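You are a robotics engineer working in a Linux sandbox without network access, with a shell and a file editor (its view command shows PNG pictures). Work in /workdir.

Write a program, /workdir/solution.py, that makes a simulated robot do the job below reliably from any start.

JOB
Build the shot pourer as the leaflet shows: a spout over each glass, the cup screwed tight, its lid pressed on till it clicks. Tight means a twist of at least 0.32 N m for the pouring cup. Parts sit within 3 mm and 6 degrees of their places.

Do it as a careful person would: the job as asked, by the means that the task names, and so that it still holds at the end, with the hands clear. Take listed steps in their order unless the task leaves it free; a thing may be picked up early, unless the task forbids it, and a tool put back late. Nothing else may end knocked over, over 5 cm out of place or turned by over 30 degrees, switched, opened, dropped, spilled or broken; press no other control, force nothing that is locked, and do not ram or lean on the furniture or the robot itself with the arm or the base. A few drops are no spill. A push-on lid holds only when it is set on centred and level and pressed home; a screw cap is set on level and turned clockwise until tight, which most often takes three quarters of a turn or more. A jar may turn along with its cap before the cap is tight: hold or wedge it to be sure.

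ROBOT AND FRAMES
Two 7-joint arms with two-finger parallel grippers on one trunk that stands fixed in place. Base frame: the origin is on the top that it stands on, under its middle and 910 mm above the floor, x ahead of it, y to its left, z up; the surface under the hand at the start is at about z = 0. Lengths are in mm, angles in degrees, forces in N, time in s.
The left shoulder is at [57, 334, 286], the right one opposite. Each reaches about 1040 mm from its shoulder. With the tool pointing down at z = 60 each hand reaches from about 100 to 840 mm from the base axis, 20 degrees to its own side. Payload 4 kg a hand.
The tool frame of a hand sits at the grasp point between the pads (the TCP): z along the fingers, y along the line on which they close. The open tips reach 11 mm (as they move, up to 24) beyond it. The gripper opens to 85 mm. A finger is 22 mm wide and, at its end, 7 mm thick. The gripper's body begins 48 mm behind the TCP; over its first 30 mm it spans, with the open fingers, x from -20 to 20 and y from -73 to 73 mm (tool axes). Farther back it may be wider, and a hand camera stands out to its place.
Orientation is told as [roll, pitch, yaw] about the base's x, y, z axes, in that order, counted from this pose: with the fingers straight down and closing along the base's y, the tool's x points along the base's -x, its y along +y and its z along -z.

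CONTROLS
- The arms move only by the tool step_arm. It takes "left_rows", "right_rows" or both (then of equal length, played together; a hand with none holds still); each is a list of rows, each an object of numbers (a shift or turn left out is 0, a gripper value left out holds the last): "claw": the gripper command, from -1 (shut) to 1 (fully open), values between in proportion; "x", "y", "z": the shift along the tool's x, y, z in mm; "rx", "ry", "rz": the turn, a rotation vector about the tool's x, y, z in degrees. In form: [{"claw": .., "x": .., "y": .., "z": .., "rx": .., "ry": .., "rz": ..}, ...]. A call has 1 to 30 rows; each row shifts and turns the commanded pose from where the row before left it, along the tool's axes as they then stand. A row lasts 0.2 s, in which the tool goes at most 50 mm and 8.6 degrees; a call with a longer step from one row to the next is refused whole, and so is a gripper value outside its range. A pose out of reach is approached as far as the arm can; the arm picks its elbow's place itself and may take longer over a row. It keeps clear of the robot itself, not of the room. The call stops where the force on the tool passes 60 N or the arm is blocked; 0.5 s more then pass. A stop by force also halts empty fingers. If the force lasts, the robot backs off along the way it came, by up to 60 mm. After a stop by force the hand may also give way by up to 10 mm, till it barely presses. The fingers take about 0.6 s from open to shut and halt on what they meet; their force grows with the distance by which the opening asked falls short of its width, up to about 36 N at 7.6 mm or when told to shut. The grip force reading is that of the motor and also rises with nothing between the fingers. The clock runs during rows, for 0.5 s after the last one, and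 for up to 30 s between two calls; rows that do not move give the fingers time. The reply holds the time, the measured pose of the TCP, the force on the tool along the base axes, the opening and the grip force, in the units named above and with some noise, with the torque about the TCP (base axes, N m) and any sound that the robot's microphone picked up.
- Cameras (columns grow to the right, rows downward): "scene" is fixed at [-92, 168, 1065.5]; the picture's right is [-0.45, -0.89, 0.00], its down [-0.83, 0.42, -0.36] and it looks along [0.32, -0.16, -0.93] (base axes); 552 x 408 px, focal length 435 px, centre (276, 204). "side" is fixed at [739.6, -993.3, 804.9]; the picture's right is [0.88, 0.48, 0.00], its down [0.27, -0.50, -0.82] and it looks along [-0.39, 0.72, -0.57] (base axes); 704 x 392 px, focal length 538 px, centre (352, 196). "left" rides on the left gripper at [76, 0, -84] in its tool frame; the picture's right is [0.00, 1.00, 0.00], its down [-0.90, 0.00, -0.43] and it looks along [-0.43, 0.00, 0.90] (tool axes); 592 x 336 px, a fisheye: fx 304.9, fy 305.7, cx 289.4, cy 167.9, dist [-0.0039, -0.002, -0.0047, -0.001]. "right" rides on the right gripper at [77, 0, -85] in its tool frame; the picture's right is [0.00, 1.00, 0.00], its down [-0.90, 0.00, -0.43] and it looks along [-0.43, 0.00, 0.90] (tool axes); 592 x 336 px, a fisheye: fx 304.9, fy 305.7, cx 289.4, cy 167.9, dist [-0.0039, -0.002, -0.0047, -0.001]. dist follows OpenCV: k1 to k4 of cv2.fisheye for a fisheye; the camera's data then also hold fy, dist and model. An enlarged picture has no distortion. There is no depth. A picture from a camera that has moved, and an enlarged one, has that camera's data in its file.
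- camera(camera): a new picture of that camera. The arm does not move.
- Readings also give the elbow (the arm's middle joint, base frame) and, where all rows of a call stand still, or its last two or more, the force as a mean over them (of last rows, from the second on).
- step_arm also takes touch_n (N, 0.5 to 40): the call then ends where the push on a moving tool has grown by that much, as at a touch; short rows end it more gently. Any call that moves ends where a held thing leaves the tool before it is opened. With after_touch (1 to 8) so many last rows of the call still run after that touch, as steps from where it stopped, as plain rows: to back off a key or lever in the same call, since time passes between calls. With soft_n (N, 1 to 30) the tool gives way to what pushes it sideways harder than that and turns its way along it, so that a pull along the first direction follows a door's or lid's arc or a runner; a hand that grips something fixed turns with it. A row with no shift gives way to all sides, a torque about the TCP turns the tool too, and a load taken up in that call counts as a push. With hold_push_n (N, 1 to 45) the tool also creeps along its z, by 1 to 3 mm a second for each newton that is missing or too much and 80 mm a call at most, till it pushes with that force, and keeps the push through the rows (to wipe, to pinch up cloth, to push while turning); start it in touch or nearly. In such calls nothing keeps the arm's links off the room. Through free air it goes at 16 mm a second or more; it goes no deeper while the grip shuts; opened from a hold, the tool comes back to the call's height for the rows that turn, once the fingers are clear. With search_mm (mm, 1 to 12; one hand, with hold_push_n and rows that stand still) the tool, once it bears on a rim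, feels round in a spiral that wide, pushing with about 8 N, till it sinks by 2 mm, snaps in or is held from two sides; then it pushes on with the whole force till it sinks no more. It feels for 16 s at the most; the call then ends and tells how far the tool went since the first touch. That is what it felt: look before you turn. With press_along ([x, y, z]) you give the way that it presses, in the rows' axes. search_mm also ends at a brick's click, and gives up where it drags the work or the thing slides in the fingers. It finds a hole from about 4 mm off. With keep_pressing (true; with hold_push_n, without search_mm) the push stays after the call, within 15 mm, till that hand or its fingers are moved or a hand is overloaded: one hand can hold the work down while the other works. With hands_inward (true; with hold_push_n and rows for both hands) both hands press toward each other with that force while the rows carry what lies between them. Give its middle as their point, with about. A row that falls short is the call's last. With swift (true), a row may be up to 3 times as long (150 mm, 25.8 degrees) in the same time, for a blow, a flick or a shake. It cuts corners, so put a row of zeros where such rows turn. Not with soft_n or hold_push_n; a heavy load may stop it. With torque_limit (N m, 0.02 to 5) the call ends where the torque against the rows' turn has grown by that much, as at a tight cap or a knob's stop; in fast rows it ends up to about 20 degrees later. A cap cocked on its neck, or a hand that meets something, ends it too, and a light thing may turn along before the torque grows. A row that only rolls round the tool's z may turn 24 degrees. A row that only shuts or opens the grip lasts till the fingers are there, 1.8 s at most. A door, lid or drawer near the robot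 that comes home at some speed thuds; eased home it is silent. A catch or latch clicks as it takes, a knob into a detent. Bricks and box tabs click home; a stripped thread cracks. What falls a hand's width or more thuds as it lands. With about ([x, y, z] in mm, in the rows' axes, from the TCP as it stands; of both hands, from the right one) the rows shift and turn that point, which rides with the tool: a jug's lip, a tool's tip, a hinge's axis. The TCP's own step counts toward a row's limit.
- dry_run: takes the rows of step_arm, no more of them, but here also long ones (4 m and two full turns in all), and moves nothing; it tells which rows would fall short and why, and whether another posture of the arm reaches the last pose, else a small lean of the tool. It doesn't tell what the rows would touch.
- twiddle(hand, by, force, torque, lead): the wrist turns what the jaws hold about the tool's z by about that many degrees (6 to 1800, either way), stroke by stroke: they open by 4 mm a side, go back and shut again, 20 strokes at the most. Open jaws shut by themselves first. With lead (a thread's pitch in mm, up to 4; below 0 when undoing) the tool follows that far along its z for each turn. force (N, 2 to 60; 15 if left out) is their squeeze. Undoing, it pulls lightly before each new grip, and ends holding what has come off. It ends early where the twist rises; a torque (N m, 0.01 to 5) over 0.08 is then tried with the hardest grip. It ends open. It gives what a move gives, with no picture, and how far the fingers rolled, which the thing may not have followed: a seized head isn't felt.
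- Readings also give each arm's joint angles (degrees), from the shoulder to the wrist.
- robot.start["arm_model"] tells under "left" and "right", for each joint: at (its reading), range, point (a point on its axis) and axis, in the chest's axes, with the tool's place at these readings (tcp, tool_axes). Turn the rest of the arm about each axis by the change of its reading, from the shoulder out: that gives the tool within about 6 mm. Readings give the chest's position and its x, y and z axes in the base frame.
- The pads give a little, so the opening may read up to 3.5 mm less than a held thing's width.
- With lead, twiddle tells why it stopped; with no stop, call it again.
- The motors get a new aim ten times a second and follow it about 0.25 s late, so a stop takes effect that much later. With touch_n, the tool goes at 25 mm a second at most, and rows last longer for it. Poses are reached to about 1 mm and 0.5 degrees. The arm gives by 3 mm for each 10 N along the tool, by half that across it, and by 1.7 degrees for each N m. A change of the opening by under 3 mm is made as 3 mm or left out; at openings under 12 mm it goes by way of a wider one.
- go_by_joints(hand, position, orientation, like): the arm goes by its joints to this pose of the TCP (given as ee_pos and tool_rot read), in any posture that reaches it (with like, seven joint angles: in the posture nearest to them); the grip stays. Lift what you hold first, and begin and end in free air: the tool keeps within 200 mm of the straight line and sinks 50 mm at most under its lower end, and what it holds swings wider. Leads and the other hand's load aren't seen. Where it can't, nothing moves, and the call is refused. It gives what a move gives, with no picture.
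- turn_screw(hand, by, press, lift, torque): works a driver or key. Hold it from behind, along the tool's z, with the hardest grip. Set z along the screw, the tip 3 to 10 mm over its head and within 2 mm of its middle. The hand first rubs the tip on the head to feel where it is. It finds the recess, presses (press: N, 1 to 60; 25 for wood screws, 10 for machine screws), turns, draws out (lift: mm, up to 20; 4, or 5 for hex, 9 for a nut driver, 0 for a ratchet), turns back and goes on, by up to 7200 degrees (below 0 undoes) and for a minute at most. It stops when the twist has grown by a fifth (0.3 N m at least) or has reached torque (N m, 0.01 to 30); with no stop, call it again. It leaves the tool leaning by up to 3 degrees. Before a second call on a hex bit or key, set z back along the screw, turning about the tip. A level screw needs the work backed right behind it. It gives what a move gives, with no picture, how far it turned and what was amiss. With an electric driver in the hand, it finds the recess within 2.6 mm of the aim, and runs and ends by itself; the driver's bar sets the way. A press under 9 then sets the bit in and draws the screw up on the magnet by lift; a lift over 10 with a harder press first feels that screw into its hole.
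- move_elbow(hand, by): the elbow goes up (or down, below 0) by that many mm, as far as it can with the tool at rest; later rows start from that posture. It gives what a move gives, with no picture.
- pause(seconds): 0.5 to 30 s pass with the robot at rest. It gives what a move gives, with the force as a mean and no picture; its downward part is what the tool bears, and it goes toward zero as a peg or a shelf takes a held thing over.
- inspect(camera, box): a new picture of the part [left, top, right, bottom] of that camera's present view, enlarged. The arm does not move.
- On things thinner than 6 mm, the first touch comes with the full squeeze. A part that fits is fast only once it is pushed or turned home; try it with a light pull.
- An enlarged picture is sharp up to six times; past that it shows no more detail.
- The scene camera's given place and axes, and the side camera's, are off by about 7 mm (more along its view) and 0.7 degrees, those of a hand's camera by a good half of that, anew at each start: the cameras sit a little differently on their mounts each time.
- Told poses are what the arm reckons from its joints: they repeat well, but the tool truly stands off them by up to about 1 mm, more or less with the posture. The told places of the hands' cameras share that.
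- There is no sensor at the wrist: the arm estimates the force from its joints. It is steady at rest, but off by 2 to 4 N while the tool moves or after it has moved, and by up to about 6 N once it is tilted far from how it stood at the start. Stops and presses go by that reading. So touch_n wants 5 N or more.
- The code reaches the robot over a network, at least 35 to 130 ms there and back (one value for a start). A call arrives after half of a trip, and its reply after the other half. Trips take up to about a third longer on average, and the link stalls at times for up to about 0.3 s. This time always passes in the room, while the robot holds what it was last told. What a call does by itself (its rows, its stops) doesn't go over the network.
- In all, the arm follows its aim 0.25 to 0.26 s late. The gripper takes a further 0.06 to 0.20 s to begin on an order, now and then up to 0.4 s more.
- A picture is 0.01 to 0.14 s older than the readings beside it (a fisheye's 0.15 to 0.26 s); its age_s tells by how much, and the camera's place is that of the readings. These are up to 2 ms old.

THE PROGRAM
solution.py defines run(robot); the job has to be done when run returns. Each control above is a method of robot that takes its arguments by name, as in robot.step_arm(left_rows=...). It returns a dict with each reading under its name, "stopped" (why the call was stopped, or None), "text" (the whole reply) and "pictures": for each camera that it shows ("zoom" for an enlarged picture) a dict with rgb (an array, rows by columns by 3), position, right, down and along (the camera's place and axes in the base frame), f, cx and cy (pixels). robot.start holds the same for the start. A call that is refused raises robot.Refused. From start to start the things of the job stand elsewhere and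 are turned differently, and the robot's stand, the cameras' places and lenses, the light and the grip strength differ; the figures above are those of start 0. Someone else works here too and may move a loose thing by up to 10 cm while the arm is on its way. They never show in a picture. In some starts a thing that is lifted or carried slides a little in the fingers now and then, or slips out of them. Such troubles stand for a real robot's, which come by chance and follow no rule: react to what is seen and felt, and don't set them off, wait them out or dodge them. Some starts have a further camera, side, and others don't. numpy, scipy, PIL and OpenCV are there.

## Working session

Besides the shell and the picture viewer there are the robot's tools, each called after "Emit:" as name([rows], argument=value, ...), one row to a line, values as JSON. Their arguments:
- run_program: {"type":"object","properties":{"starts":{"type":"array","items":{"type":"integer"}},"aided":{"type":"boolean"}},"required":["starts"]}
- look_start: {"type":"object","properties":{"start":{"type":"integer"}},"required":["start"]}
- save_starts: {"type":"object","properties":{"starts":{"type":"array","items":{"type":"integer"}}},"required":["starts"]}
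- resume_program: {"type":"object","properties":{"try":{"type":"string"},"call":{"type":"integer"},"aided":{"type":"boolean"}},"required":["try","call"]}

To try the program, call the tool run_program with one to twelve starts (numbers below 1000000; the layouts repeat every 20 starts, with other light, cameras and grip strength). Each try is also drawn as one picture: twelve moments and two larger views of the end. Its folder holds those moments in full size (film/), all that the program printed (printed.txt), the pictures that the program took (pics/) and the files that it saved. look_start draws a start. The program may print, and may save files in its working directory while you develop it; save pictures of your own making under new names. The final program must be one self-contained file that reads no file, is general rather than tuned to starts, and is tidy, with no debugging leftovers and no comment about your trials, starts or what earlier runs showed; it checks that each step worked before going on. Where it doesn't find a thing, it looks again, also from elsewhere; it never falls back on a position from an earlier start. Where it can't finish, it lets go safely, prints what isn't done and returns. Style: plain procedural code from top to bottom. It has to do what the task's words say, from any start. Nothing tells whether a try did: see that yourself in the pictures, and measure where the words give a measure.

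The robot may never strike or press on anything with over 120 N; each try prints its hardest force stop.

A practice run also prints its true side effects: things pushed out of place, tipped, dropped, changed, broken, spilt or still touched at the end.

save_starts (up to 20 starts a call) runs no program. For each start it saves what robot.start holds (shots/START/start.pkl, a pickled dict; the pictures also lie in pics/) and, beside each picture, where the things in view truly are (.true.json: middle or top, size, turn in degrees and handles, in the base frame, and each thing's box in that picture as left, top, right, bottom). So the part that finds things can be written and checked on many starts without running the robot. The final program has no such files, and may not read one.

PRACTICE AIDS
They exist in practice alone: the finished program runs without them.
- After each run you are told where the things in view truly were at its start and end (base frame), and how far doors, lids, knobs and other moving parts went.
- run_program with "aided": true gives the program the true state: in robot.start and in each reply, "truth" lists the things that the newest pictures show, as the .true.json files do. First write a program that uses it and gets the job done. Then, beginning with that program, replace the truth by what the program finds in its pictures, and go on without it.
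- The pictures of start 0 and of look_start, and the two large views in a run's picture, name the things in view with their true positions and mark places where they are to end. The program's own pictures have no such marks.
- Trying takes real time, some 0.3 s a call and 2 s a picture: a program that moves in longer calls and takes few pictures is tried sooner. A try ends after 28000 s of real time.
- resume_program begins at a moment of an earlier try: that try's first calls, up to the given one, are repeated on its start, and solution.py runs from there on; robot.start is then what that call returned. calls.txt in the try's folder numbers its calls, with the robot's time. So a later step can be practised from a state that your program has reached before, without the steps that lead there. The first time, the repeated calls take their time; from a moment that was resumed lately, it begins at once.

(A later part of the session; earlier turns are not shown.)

```bash
cd /workdir && cat src/60_plan.py src/90_run.py
```

```text
# ---------------------------------------------------------------- choosing grips and places

ROUND = range(0, 360, 15)
PLAY = 6


def grips(contact, width, yaws, pitches, depths, seats=False):
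    """Poses of the tool on a part: leaning by a pitch, with the fingertips so deep beyond a contact point."""
    return [{"frame": contact @ turn(z=yaw) @ turn(y=pitch) @ DOWN @ shift(z=depth - tip(width)), "width": width,
             "open": min(85, width + 2 * PLAY + 7 * (width > 60)), "seats": seats, "cost": 6 * (max(depths) - depth)}
            for yaw in yaws for pitch in pitches for depth in depths]


def either_way(*angles):
    return [sign * angle for angle in angles for sign in (1, -1)]


GRIPS = {
    "column": grips(shift(z=62), 26, range(30, 360, 60), [0], [13], seats=True)
    + grips(shift(z=62), 26, range(30, 360, 60), either_way(15, 30), [13])
    + grips(shift(z=55), 30, range(0, 360, 60), either_way(45, 60, 75, 90), [9, 4]),
    "hub": grips(shift(z=33), 26, ROUND, [0], [9], seats=True) + grips(shift(z=33), 26, ROUND, either_way(15), [7]),
    "glass": grips(shift(z=52.5), 44, ROUND, [0], [12], seats=True)
    + grips(shift(z=52.5), 44, ROUND, either_way(12, 24, 42, 56, 70, 84, 98), [10]),
    "spout": grips(shift(z=12), 18, (0, 180), [0], [7, 4, 1], seats=True)
    + grips(shift(z=12), 18, (0, 180), either_way(12, 24, 36), [5, 2])
    + grips(shift(24.3, 0, 9), 66, (90, 270), either_way(65, 78, 90, 102, 155), [6, 4, 2.5])
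    + [grip for side in (90, -90) for grip in grips(shift(z=9.6) @ turn(x=side), 19, (0, 180), [0, *either_way(12, 24, 36)], [5, 2, -1])],
    "cup": grips(shift(z=84), 56, ROUND, [0], [12], seats=True) + grips(shift(z=80), 56, ROUND, either_way(20, 53), [12]),
    "lid": grips(shift(z=28), 22, ROUND, [0], [10], seats=True) + grips(shift(z=28), 22, ROUND, either_way(20, 65), [6]),
}

# For each kind: what carries it, its seats on that, how far it slides in, and how far over its seat it may then stay.
SEATS = {
    "column": ("base", [shift(z=20.1)], 20.0, 3.0),
    "hub": ("base", [shift(z=78.6)], 15.7, 3.0),
    "glass": ("base", [ring @ shift(z=2.1) for ring in RINGS], 3.5, 1.8),
    "spout": ("hub", PEGS, 12.8, 6.0),
    "cup": ("hub", [shift(z=40.2)], 10.8, 8.0),
    "lid": ("cup", [shift(z=88.0)], 8.0, 5.5),
}


def built(cell, kind):
    return [part for part in cell["built"] if part["kind"] == kind]


def due(cell):
    """The kind whose turn it is, or None when all parts are seated."""
    return next((kind for kind, count in COUNTS.items() if len(built(cell, kind)) < count), None)


def over_peg(seat, side, apart=0.0, dip=0.0, tilt=22.0):
    """A spout's pose with an outer corner of its hole lowest: so far off the peg's top corner, and so far under it."""
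    return (seat @ shift(4.5 + apart, side * (4.5 + apart), SEATS["spout"][2] - dip) @ turn(-side * tilt, tilt)
            @ shift(-4.86, -side * 4.86))


def effort(cell, hand, pose, grip, maps, backs=(0, 25, 50)):
    """What it costs to have the hand at a pose with this grip, and to draw it back from there."""
    cost = strain(cell, hand, pose)
    for back in backs:
        if cost < np.inf:
            cost += crowding(maps, pose @ shift(z=-back), hand_points(grip["width"], grip["open"])) / (1 + back / 25)
    return cost


def seat_options(cell, hand, kind, grip, maps):
    """The free seats for a part in this grip as (cost, pose on its carrier), the cheapest first."""
    if kind != due(cell) or not grip["seats"]:
        return []
    carrier, options = built(cell, SEATS[kind][0])[0]["pose"], []
    for seat in SEATS[kind][1]:
        if all(gap(carrier @ seat, part["pose"])[0] > 10 for part in built(cell, kind)):
            for spin in range(0, 360, SYMMETRY[kind] or 15):
                pose = carrier @ seat @ turn(z=spin) @ grip["frame"]
                cost = effort(cell, hand, pose, grip, maps, [0])
                if kind == "glass":
                    cost += 40 * (1 - pose[:2, 0] @ unit((carrier @ seat)[:2, 3] - carrier[:2, 3]))
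                if kind == "spout":
                    cost += min(strain(cell, hand, over_peg(carrier @ seat, side) @ grip["frame"]) for side in (1, -1)) / 2
                options.append((cost, seat @ turn(z=spin)))
    return sorted((option for option in options if option[0] < np.inf), key=lambda option: option[0])


def free_spots(cell, hand, maps):
    """A few points on the board with much room round them, where this hand works well."""
    bare = abs(maps[0] - cell["desk"][2, 3] - 1) < 0.5
    room = cv2.distanceTransform(bare.astype(np.uint8), cv2.DIST_L2, 5) * GRID
    merit = np.minimum(room, 100) - 0.2 * length(GROUND - (370, SIDE[hand] * 280)) - 1000 * (room < 45)
    spots = []
    while len(spots) < 3 and merit.max() > -500:
        spots.append(np.r_[GROUND[np.unravel_index(merit.argmax(), CELLS)], cell["desk"][2, 3]])
        merit[length(GROUND - spots[-1][:2]) < 50] = -1000
    return spots


def rest_options(cell, hand, kind, grip, maps, spots):
    """Ways to put a part in this grip down on the board as (cost, pose), the cheapest first.

    Upright is best. A spout rights itself from a small tilt. Lying is good only if the next grip can stand it up."""
    attitudes = [np.eye(4)] + [turn(x=angle) for angle in either_way(20) if kind == "spout"]
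    options = []
    for attitude in attitudes + [tipped for tipped in TIPPED[kind] if 45 < lean(tipped) < 120]:
        if not SYMMETRY[kind] or kind == "column" and lean(attitude) > 45:
            spins = [turn(z=spin) for spin in range(0, 360, SYMMETRY[kind] or 15)]
            attitude = min((attitude @ spin for spin in spins), key=lambda turned: round(lean(turned @ grip["frame"] @ DOWN)))
        if lean(attitude @ grip["frame"] @ DOWN) > 70 or abs((attitude @ grip["frame"])[2, 1]) > 0.3:
            continue
        lying, rest = lean(attitude) > 45, stood(kind, attitude)
        rightings = [other for other in GRIPS[kind] if 30 < lean(other["frame"] @ DOWN) < 70
                     and lean(attitude @ other["frame"] @ DOWN) < 55 and abs((attitude @ other["frame"])[2, 1]) < 0.1]
        for pose in (shift(*spot) @ turn(z=yaw) @ rest for spot in spots for yaw in range(0, 360, 30)):
            cost = effort(cell, hand, pose @ grip["frame"], grip, maps) + 0.5 * lean(attitude)
            if lying and cost < np.inf:
                cost += 200 + min((effort(cell, hand, pose @ other["frame"], other, maps) for other in rightings), default=np.inf)
            options.append((cost, pose))
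    return sorted((option for option in options if option[0] < np.inf), key=lambda option: option[0])


def plans_for(cell, part, aside):
    """Ways to take a part as (cost, part, hand, grip): so as to seat it at once or, if asked for, to set it aside."""
    maps, plans = height_maps(cell, without=part), []
    for hand in SIDE:
        picks = []
        for grip in GRIPS[part["kind"]]:
            pose = part["pose"] @ grip["frame"]
            if pose[2, 2] < -0.4 and abs(pose[2, 1]) < 0.45:
                distance, angle = gap(cell["aim"][hand], pose)
                failures = sum(hand == other and np.less(gap(pose, tried), (15, 20)).all() for other, tried in cell["failed"])
                cost = effort(cell, hand, pose, grip, maps) + grip["cost"] + 0.03 * distance + 0.08 * angle + 160 * failures
                picks.append((cost, grip))
        picks = sorted((pick for pick in picks if pick[0] < np.inf), key=lambda pick: pick[0])
        for cost, grip in [pick for pick in picks if pick[1]["seats"]][:6]:
            plans += [(cost + more, part, hand, grip) for more, _ in seat_options(cell, hand, part["kind"], grip, maps)[:1]]
        if aside:
            spots = free_spots(cell, hand, maps)
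            for cost, grip in picks[:24]:
                plans += [(300 + cost + more, part, hand, grip)
                          for more, _ in rest_options(cell, hand, part["kind"], grip, maps, spots)[:1]]
    return plans


def best_plan(cell, parts):
    """The cheapest plan for one of these parts, as (part, hand, grip), or None."""
    for aside in (False, True):
        plans = [plan for part in parts for plan in plans_for(cell, part, aside)]
        if plans:
            cost, part, hand, grip = min(plans, key=lambda plan: plan[0] - 50 * plan[1]["score"])
            if aside or cost < 300:
                pose = part["pose"] @ grip["frame"]
                trace('plan',part['kind'],hand,int(cost),'seat' if grip['seats'] and cost<300 else 'aside',pose[:3,3].round(),'lean',int(lean(pose@DOWN)),'w',grip['width'])
                return part, hand, grip
    return None


def next_plan(cell):
    """A plan for a part whose turn it is or, where none can be gripped, for one that lies in its way."""
    wanted = [part for part in cell["loose"] if part["kind"] == due(cell)]
    in_the_way = [other for other in cell["loose"] if other["kind"] != due(cell)
                  and any(length((middle(other) - middle(part))[:2]) < 125 for part in wanted)]
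    plan = best_plan(cell, wanted) or best_plan(cell, in_the_way)
    if plan is None:
        raise RuntimeError("no hand can get hold of it" if wanted else "none is to be seen")
    return plan


# ---------------------------------------------------------------- the job

def free_hands(cell):
    """Lifts the hands clear of whatever they are at, and puts down what is still held."""
    note(cell, cell["robot"].pause(seconds=1.0))
    if cell["held"] and cell["reading"][cell["held"]["hand"] + "_opening"] < 8:
        cell["held"] = None
    for hand in SIDE:
        aim = cell["aim"][hand] = tool(cell, hand)
        if aim[2, 3] < 250:
            follow(cell, hand, line(aim, raised(aim, 50), 15), rest=2)
    if cell["held"]:
        look_at_held(cell, strict=False)
        set_aside(cell)


def take_stock(cell):
    """Finds out afresh where everything is."""
    cell["failed"] += [cell["trying"]] if cell["trying"] else []
    cell["trying"] = None
    free_hands(cell)
    if not cell["built"]:
        calibrate(cell)
    survey(cell)


def work_on(cell):
    """Takes the next part, and seats it or puts it where it can be gripped better."""
    plan = close_in(cell, next_plan(cell))
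    if plan:
        pick(cell, *plan)
        options = seat_options(cell, plan[1], plan[0]["kind"], held_grip(cell), height_maps(cell))
        if options:
            seat(cell, [pose for _, pose in options[:8]])
        else:
            set_aside(cell)


def new_cell(robot):
    """All that the program knows of the robot and the table."""
    start = robot.start
    cell = {"robot": robot, "reading": start, "heard": "", "built": [], "loose": [], "held": None, "surveys": 0,
            "trying": None, "failed": [], "desk": shift(440, 0, BOARD[2]), "error": {hand: np.eye(4) for hand in SIDE}}
    cell["shoulder"] = {hand: np.add(start["arm_model"][hand]["point"][1], start["chest position"]) for hand in SIDE}
    cell["aim"] = {hand: tool(cell, hand) for hand in SIDE}
    cell["mount"] = {hand: inverse(tool(cell, hand)) @ told_frame(start["pictures"][hand]) for hand in SIDE}
    cell["lens"] = {hand: dict(start["pictures"][hand], rgb=None, rows=len(start["pictures"][hand]["rgb"])) for hand in SIDE}
    return cell


def run(robot):
    cell, sure, mishaps = new_cell(robot), False, 0
    for _ in range(70):
        if not due(cell) or mishaps > 15:
            break
        try:
            if not sure:
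                take_stock(cell)
            sure = True
            work_on(cell)
        except Exception as trouble:
            print(f"Trouble with the {due(cell)}: {trouble}")
            trace('MISHAP',due(cell),trouble,'' if isinstance(trouble,RuntimeError) else __import__('traceback').format_exc())
            sure, mishaps = False, mishaps + 1
    try:
        if due(cell):
            free_hands(cell)
        for hand in SIDE:
            park(cell, hand)
    except Exception as trouble:
        print(f"The hands could not be cleared: {trouble}")
    lacking = [f"{count - len(built(cell, kind))} x {kind}" for kind, count in COUNTS.items() if len(built(cell, kind)) < count]
    print("Not done: " + ", ".join(lacking) if lacking else "The shot pourer is built.")
```

```bash
cd /workdir && cat src/70_work.py
```

```text
# ---------------------------------------------------------------- picking and putting down

def close_in(cell, plan):
    """Looks closely at a plan's part from two places, ending just short of it; gives the plan as it then stands."""
    views = []
    for _ in range(7):
        if plan is None:
            return None
        part, hand, grip = plan
        pose, place = part["pose"] @ grip["frame"], middle(part)
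        cell["trying"] = (hand, pose)
        if len(views) > 1 and views[-1]["hand"] == hand and np.less(gap(cell["aim"][hand], pose @ shift(z=-50)), (20, 12)).all():
            return plan
        if views:
            travel(cell, hand, pose @ shift(z=-50), pose @ shift(z=-65))
            views.append(look(cell, hand, np.vstack([points_of(part), around(place, 35)])))
            others = [other for other in cell["built"] + cell["loose"] if other is not part]
            alone, both = best_of([part], views[-1:], others, 1), best_of([part], views[-2:], others, 2)
            trace(' close',alone.get('dbg'),both.get('dbg'),error(cell,alone),error(cell,both))
            if min(alone["score"], both["score"]) > max(MATCH, 0.75 * max(alone["score"], both["score"])):
                part.update(both)
            else:
                views = []
        else:
            travel(cell, hand, *(pose @ shift(x=x, z=-back) for x, back in ((-70, 140), (0, 140), (0, 90))))
            views = [look(cell, hand, around(place, 150))]
            look_over(cell, views[0])
            near = [other for other in cell["loose"] if other["kind"] == part["kind"] and length(middle(other) - place) < 130]
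            if not near:
                raise RuntimeError("it is no longer where it was")
            part = min(near, key=lambda other: length(middle(other) - place))
            trace(' high',part.get('dbg'),error(cell,part))
        plan = best_plan(cell, [part])
    raise RuntimeError("it looks different each time")


def pick(cell, part, hand, grip):
    """Grips a loose part and lifts it."""
    pose = part["pose"] @ grip["frame"]
    way = line(cell["aim"][hand], pose @ shift(z=-35)) + line(pose @ shift(z=-35), pose, 10)
    if not in_reach(cell, hand, way):
        raise RuntimeError("it is out of reach")
    set_fingers(cell, hand, grip["open"])
    go(cell, hand, way, rest=0, touch_n=10)
    width = set_fingers(cell, hand, 0)
    trace(' grip',width,np.round(gap(tool(cell,hand),pose),1))
    if abs(width + 1 - grip["width"]) > 5:
        set_fingers(cell, hand, grip["open"])
        raise RuntimeError("the fingers did not close on it")
    cell["loose"] = [other for other in cell["loose"] if other is not part]
    cell["held"] = {"kind": part["kind"], "hand": hand, "grip": grip, "pose": inverse(grip["frame"])}
    cell["trying"] = None
    go(cell, hand, line(cell["aim"][hand], raised(cell["aim"][hand], 50), 15))
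    look_at_held(cell)


def look_at_held(cell, strict=True):
    """Measures how the held part lies in the fingers; it may have slid or swung in them."""
    held = cell["held"]
    hand, pivot = held["hand"], shift(z=tip(held["grip"]["width"]) - 10)
    view = look(cell, hand, carry(tool(cell, hand), points_of(held)))
    pivot, last = view["tool"] @ pivot, view["tool"] @ held["pose"]
    fits = []
    for swings, slides in (((0, -3, 3, -8, 8), (0, 4, 9)), ([0], (-12, -6, 13, 17, 21, 25)), (either_way(18, 30, 45, 60, 75), (0, 8, 15))):
        for swing in swings:
            for slide in slides:
                start = raised(pivot @ turn(y=swing) @ inverse(pivot) @ last, -slide)
                pose, score = fit(SHAPES[held["kind"]], start, [view], (2, 0.7, 2, 1.5, 4, 4), 3.0, pivot=pivot)
                fits.append((score + 0.015 * (swing == slide == 0), pose))
        score, pose = max(fits, key=lambda result: result[0])
        if score > 0.68:
            break
    change = inverse(pivot) @ pose @ inverse(last) @ pivot
    trace(' held',round(score,2),change[:3,3].round(1),turn_of(change).round(1),error(cell,dict(held,pose=pose)))
    if score > 0.35:
        held["pose"] = inverse(view["tool"]) @ pose
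    elif strict:
        raise RuntimeError("what the hand holds can't be made out")


def in_hand(cell):
    """The held part, with its pose in the room."""
    return dict(cell["held"], pose=tool(cell, cell["held"]["hand"]) @ cell["held"]["pose"])


def held_grip(cell):
    """The grip as it is now."""
    return dict(cell["held"]["grip"], frame=inverse(cell["held"]["pose"]))


def let_go(cell):
    held = cell["held"]
    set_fingers(cell, held["hand"], held["grip"]["open"])
    cell["held"] = None
    aim = cell["aim"][held["hand"]]
    go(cell, held["hand"], line(aim, aim @ shift(z=-50), 20))


def set_aside(cell):
    """Puts the held part down on a free spot of the board, upright if that can be done."""
    held, maps = cell["held"], height_maps(cell)
    kind, hand, grip = held["kind"], held["hand"], held_grip(cell)
    spots = free_spots(cell, hand, maps)
    options = [pose for _, pose in rest_options(cell, hand, kind, grip, maps, spots)[:10]]
    options += [shift(*spot) @ turn(z=yaw) @ stood(kind, in_hand(cell)["pose"]) for yaw in (0, 60, -60) for spot in spots]
    rest = options[travel(cell, hand, *(raised(pose @ grip["frame"], 35) for pose in options))]
    look_at_held(cell, strict=False)
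    goal = rest @ inverse(held["pose"])
    follow(cell, hand, line(cell["aim"][hand], raised(goal, 12), 15) + line(raised(goal, 12), raised(goal, -8), 3), touch_n=7)
    trace(' aside',rest[:3,3].round(),int(lean(rest)),'tool',int(lean(goal@DOWN)),(tool(cell,hand)[2,3]-goal[2,3]).round(1),bool(cell['reading']['stopped']))
    if lean(rest) < 45:
        rest = shift(*rest[:2, 3], cell["desk"][2, 3]) @ turn(z=heading(rest[:3, 0]))
    let_go(cell)
    cell["loose"].append({"kind": kind, "pose": rest, "score": 1})


# ---------------------------------------------------------------- seating

TWIST, THREAD, HUB_PLAY, HARDEST_PUSH = 0.5, 2.0, 6.0, 50.0


def carrier_pose(cell, hand, part):
    """Looks at what carries a part, which may stand in the way; gives the carrier's pose."""
    carrier = built(cell, SEATS[part["kind"]][0])[0]
    view = look(cell, hand, points_of(carrier))
    screens = faces_of([other for other in cell["built"] if other is not carrier] + [part])
    tilt = 0.1 if carrier["kind"] == "base" else 1.0
    fits = []
    for changes in ([turn(z=yaw) for yaw in (0, -5, 5)], [side @ shift(6) @ inverse(side) for side in SIX]):
        for change in changes:
            pose, score = fit(SHAPES[carrier["kind"]], carrier["pose"] @ change, [view], (2, 2, 1, tilt, tilt, 2), 3.0, screens)
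            fits.append((score + 0.03 * (not fits), pose))
        score, pose = max(fits, key=lambda result: result[0])
        if score > 0.6:
            break
    trace(' carrier',round(score,2),(pose[:3,3]-carrier['pose'][:3,3]).round(1),turn_of(pose@inverse(carrier['pose'])).round(1),round(lean(pose),1))
    if score < 0.3:
        raise RuntimeError(f"the {carrier['kind']} isn't where it was")
    move_built(cell, carrier, pose)
    return pose


def misfit(pose, home):
    """How far a part is from its seat: sideways and upward in mm, and in degrees of tilt."""
    off = inverse(home) @ pose
    return length(off[:2, 3]), off[2, 3], lean(off)


def line_up(cell, hand, goal):
    """Comes down on a pose till the hand stands on it closely; always from above, as friction then acts alike."""
    go(cell, hand, line(cell["aim"][hand], raised(goal, 12), 20), rest=0)
    for _ in range(5):
        aim = goal @ inverse(tool(cell, hand)) @ cell["aim"][hand]
        go(cell, hand, line(cell["aim"][hand], raised(aim, 6), 20) + [raised(aim, 3), aim], rest=0)
        miss = (in_hand(cell)["pose"] - goal @ cell["held"]["pose"])[:3, 3]
        if length(miss[:2]) < 0.35 and abs(miss[2]) < 1.3:
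            break
    trace('  line',_,miss.round(2))


def hook_on(cell, hand, home, attempt):
    """Gets a spout's hole over its peg: tilted, it is slid against the peg corner to corner, and then set upright."""
    frame, dip = inverse(cell["held"]["pose"]), (3.4, 3.4, 2.7, 4.1, 3.0, 3.8)[attempt]
    ways = []
    for side in sorted((1, -1), key=lambda side: strain(cell, hand, over_peg(home, side) @ frame)):
        way = line(cell["aim"][hand], over_peg(home, side, 9, -5) @ frame)
        way += [over_peg(home, side, *stop) @ frame for stop in ((9, -1), (9, dip), (6, dip), (3.5, dip))]
        if in_reach(cell, hand, way):
            ways.append((side, way))
    if not ways:
        raise RuntimeError("the arm can't tilt it over its peg")
    side, way = ways[attempt % len(ways)]
    go(cell, hand, way, rest=0)
    cell["aim"][hand] = tool(cell, hand)
    stops = [(apart, dip) for apart in (2, 0.8, -0.5, -1.8, -1.8)]
    stops += [(np.interp(tilt, (0, 5, 21), (0.2, -1, -1.8)), dip + 1 - tilt / 21, tilt) for tilt in range(21, -1, -3)]
    go(cell, hand, [over_peg(home, side, *stop) @ frame for stop in stops], rest=0)
    trace('  hook',side,dip,len(ways),cell['reading'][hand+'_contact_force'])


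def lower(cell, hand, goal, force):
    """Lowers the held part to a little under its goal, or till it meets this force; gives how far it stays over."""
    aim = cell["aim"][hand]
    follow(cell, hand, line(aim, at_height(aim, goal[2, 3] - 0.3 * force), 3), touch_n=force)
    state(cell,hand,goal,f'lower{force}')
    return tool(cell, hand)[2, 3] - goal[2, 3]


def insert(cell, place):
    """Brings the held part into a seat on its carrier; if it sticks, lifts it, looks again and feels for the seat."""
    held = cell["held"]
    kind, hand = held["kind"], held["hand"]
    depth, allowed = SEATS[kind][2:]
    for attempt in range(6):
        look_at_held(cell)
        home = carrier_pose(cell, hand, in_hand(cell)) @ place
        goal = home @ inverse(held["pose"])
        if kind == "spout":
            hook_on(cell, hand, home, attempt)
        else:
            line_up(cell, hand, raised(goal, depth + 3.5))
        short = lower(cell, hand, goal, 6)
        if kind in ("column", "hub") and 2 < short < depth - 2:
            short = lower(cell, hand, goal, 16)
        if kind != "spout" and short > allowed and attempt % 2:
            follow(cell, hand, [cell["aim"][hand]], hold_push_n=8, search_mm=2.5)
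            state(cell,hand,goal,'search')
            follow(cell, hand, [raised(cell["aim"][hand], 3.5)], rest=2)
        look_at_held(cell)
        aside, above, tilt = misfit(in_hand(cell)["pose"], home)
        trace(' in',kind,attempt,np.round((aside,above,tilt),1),hand)
        if aside < (2.5 if kind == "glass" else 6) and above < allowed and tilt < 9:
            return
        go(cell, hand, line(cell["aim"][hand], raised(goal, depth + 22), 10))
    raise RuntimeError("it won't go into its seat")


def screw_tight(cell, hand):
    """Turns the cup till the twist is there twice running, then turns the hub back to the middle of its play."""
    rolled, stops = 0.0, 0
    for _ in range(8):
        reply = note(cell, cell["robot"].twiddle(hand=hand, by=60 if stops else 600, force=30, torque=TWIST, lead=THREAD))
        cell["aim"][hand] = tool(cell, hand)
        state(cell,hand,in_hand(cell)['pose'],'twiddle')
        rolled += reply["fingers rolled"]
        stops = stops + 1 if "torque" in (reply["stopped"] or "") else 0
        if stops == 2 or rolled > 2400:
            break
    if stops < 2 or rolled < 450:
        note(cell, cell["robot"].twiddle(hand=hand, by=-min(rolled + 180, 1800), force=30, lead=-THREAD))
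        set_fingers(cell, hand, 0)
        raise RuntimeError("the thread doesn't take")
    set_fingers(cell, hand, 0)
    go(cell, hand, [cell["aim"][hand] @ turn(z=-HUB_PLAY * share) for share in (0.5, 1)], rest=0)


def press_home(cell, hand):
    """Presses the lid down, a little harder each time, till it clicks; eases off again."""
    start = cell["reading"][hand + "_contact_force"][2]
    for _ in range(20):
        force = cell["reading"][hand + "_contact_force"][2] - start
        if "snap" in cell["heard"] or "click" in cell["heard"] or force > HARDEST_PUSH:
            break
        note(cell, cell["robot"].step_arm(**{hand + "_rows": [{"z": 1.5}, {}]}))
        state(cell,hand,built(cell,'cup')[0]['pose']@shift(z=88)@inverse(cell['held']['pose']),'press')
    note(cell, cell["robot"].step_arm(**{hand + "_rows": [{"z": -0.3 * max(force - 2, 0)}, {}]}))
    cell["aim"][hand] = tool(cell, hand)
    return "snap" in cell["heard"] or "click" in cell["heard"]


def seat(cell, options):
    """Sets the held part on one of these seats, makes it fast, and checks how it sits once it is let go."""
    held = cell["held"]
    kind, hand = held["kind"], held["hand"]
    carrier, back = built(cell, SEATS[kind][0])[0], {"hub": 55, "cup": 60, "lid": 30, "column": 10}.get(kind, 0)
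    hovers = [raised(carrier["pose"] @ pose @ inverse(held["pose"]), SEATS[kind][2] + 22) @ shift(-back) for pose in options]
    place = options[travel(cell, hand, *hovers)]
    cell["heard"] = ""
    insert(cell, place)
    if kind == "cup":
        screw_tight(cell, hand)
    if kind == "lid" and not press_home(cell, hand):
        print("The lid was pressed as hard as is safe, but no click was heard.")
    let_go(cell)
    home = carrier_pose(cell, hand, {"kind": kind, "pose": carrier["pose"] @ place}) @ place
    view = look(cell, hand, carry(home, SHAPES[kind]["skin"][:, :3]))
    starts = [home] + [raised(home @ side, 3) @ turn(y=10) @ inverse(side) for side in SIX]
    fits = [fit(SHAPES[kind], start, [view], (2, 2, 2, 3, 3, 3), 3.0, faces_of(cell["built"])) for start in starts]
    pose, score = max(fits, key=lambda result: result[1] + 0.05 * (result is fits[0]))
    aside, above, tilt = misfit(pose, home)
    trace(' SEATED',kind,round(score,2),np.round((aside,above,tilt),1),error(cell,dict(kind=kind,pose=pose)))
    seated = score > 0.4 and aside < 3 and above < 3 and tilt < (9 if kind == "spout" else 5)
    if not seated and kind in ("cup", "lid"):
        print(f"The {kind} is fast, but looks {aside:.0f} mm aside, {above:.0f} mm high and {tilt:.0f} degrees askew.")
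    cell["built" if seated or kind in ("cup", "lid") else "loose"].append({"kind": kind, "pose": pose, "score": score})
```

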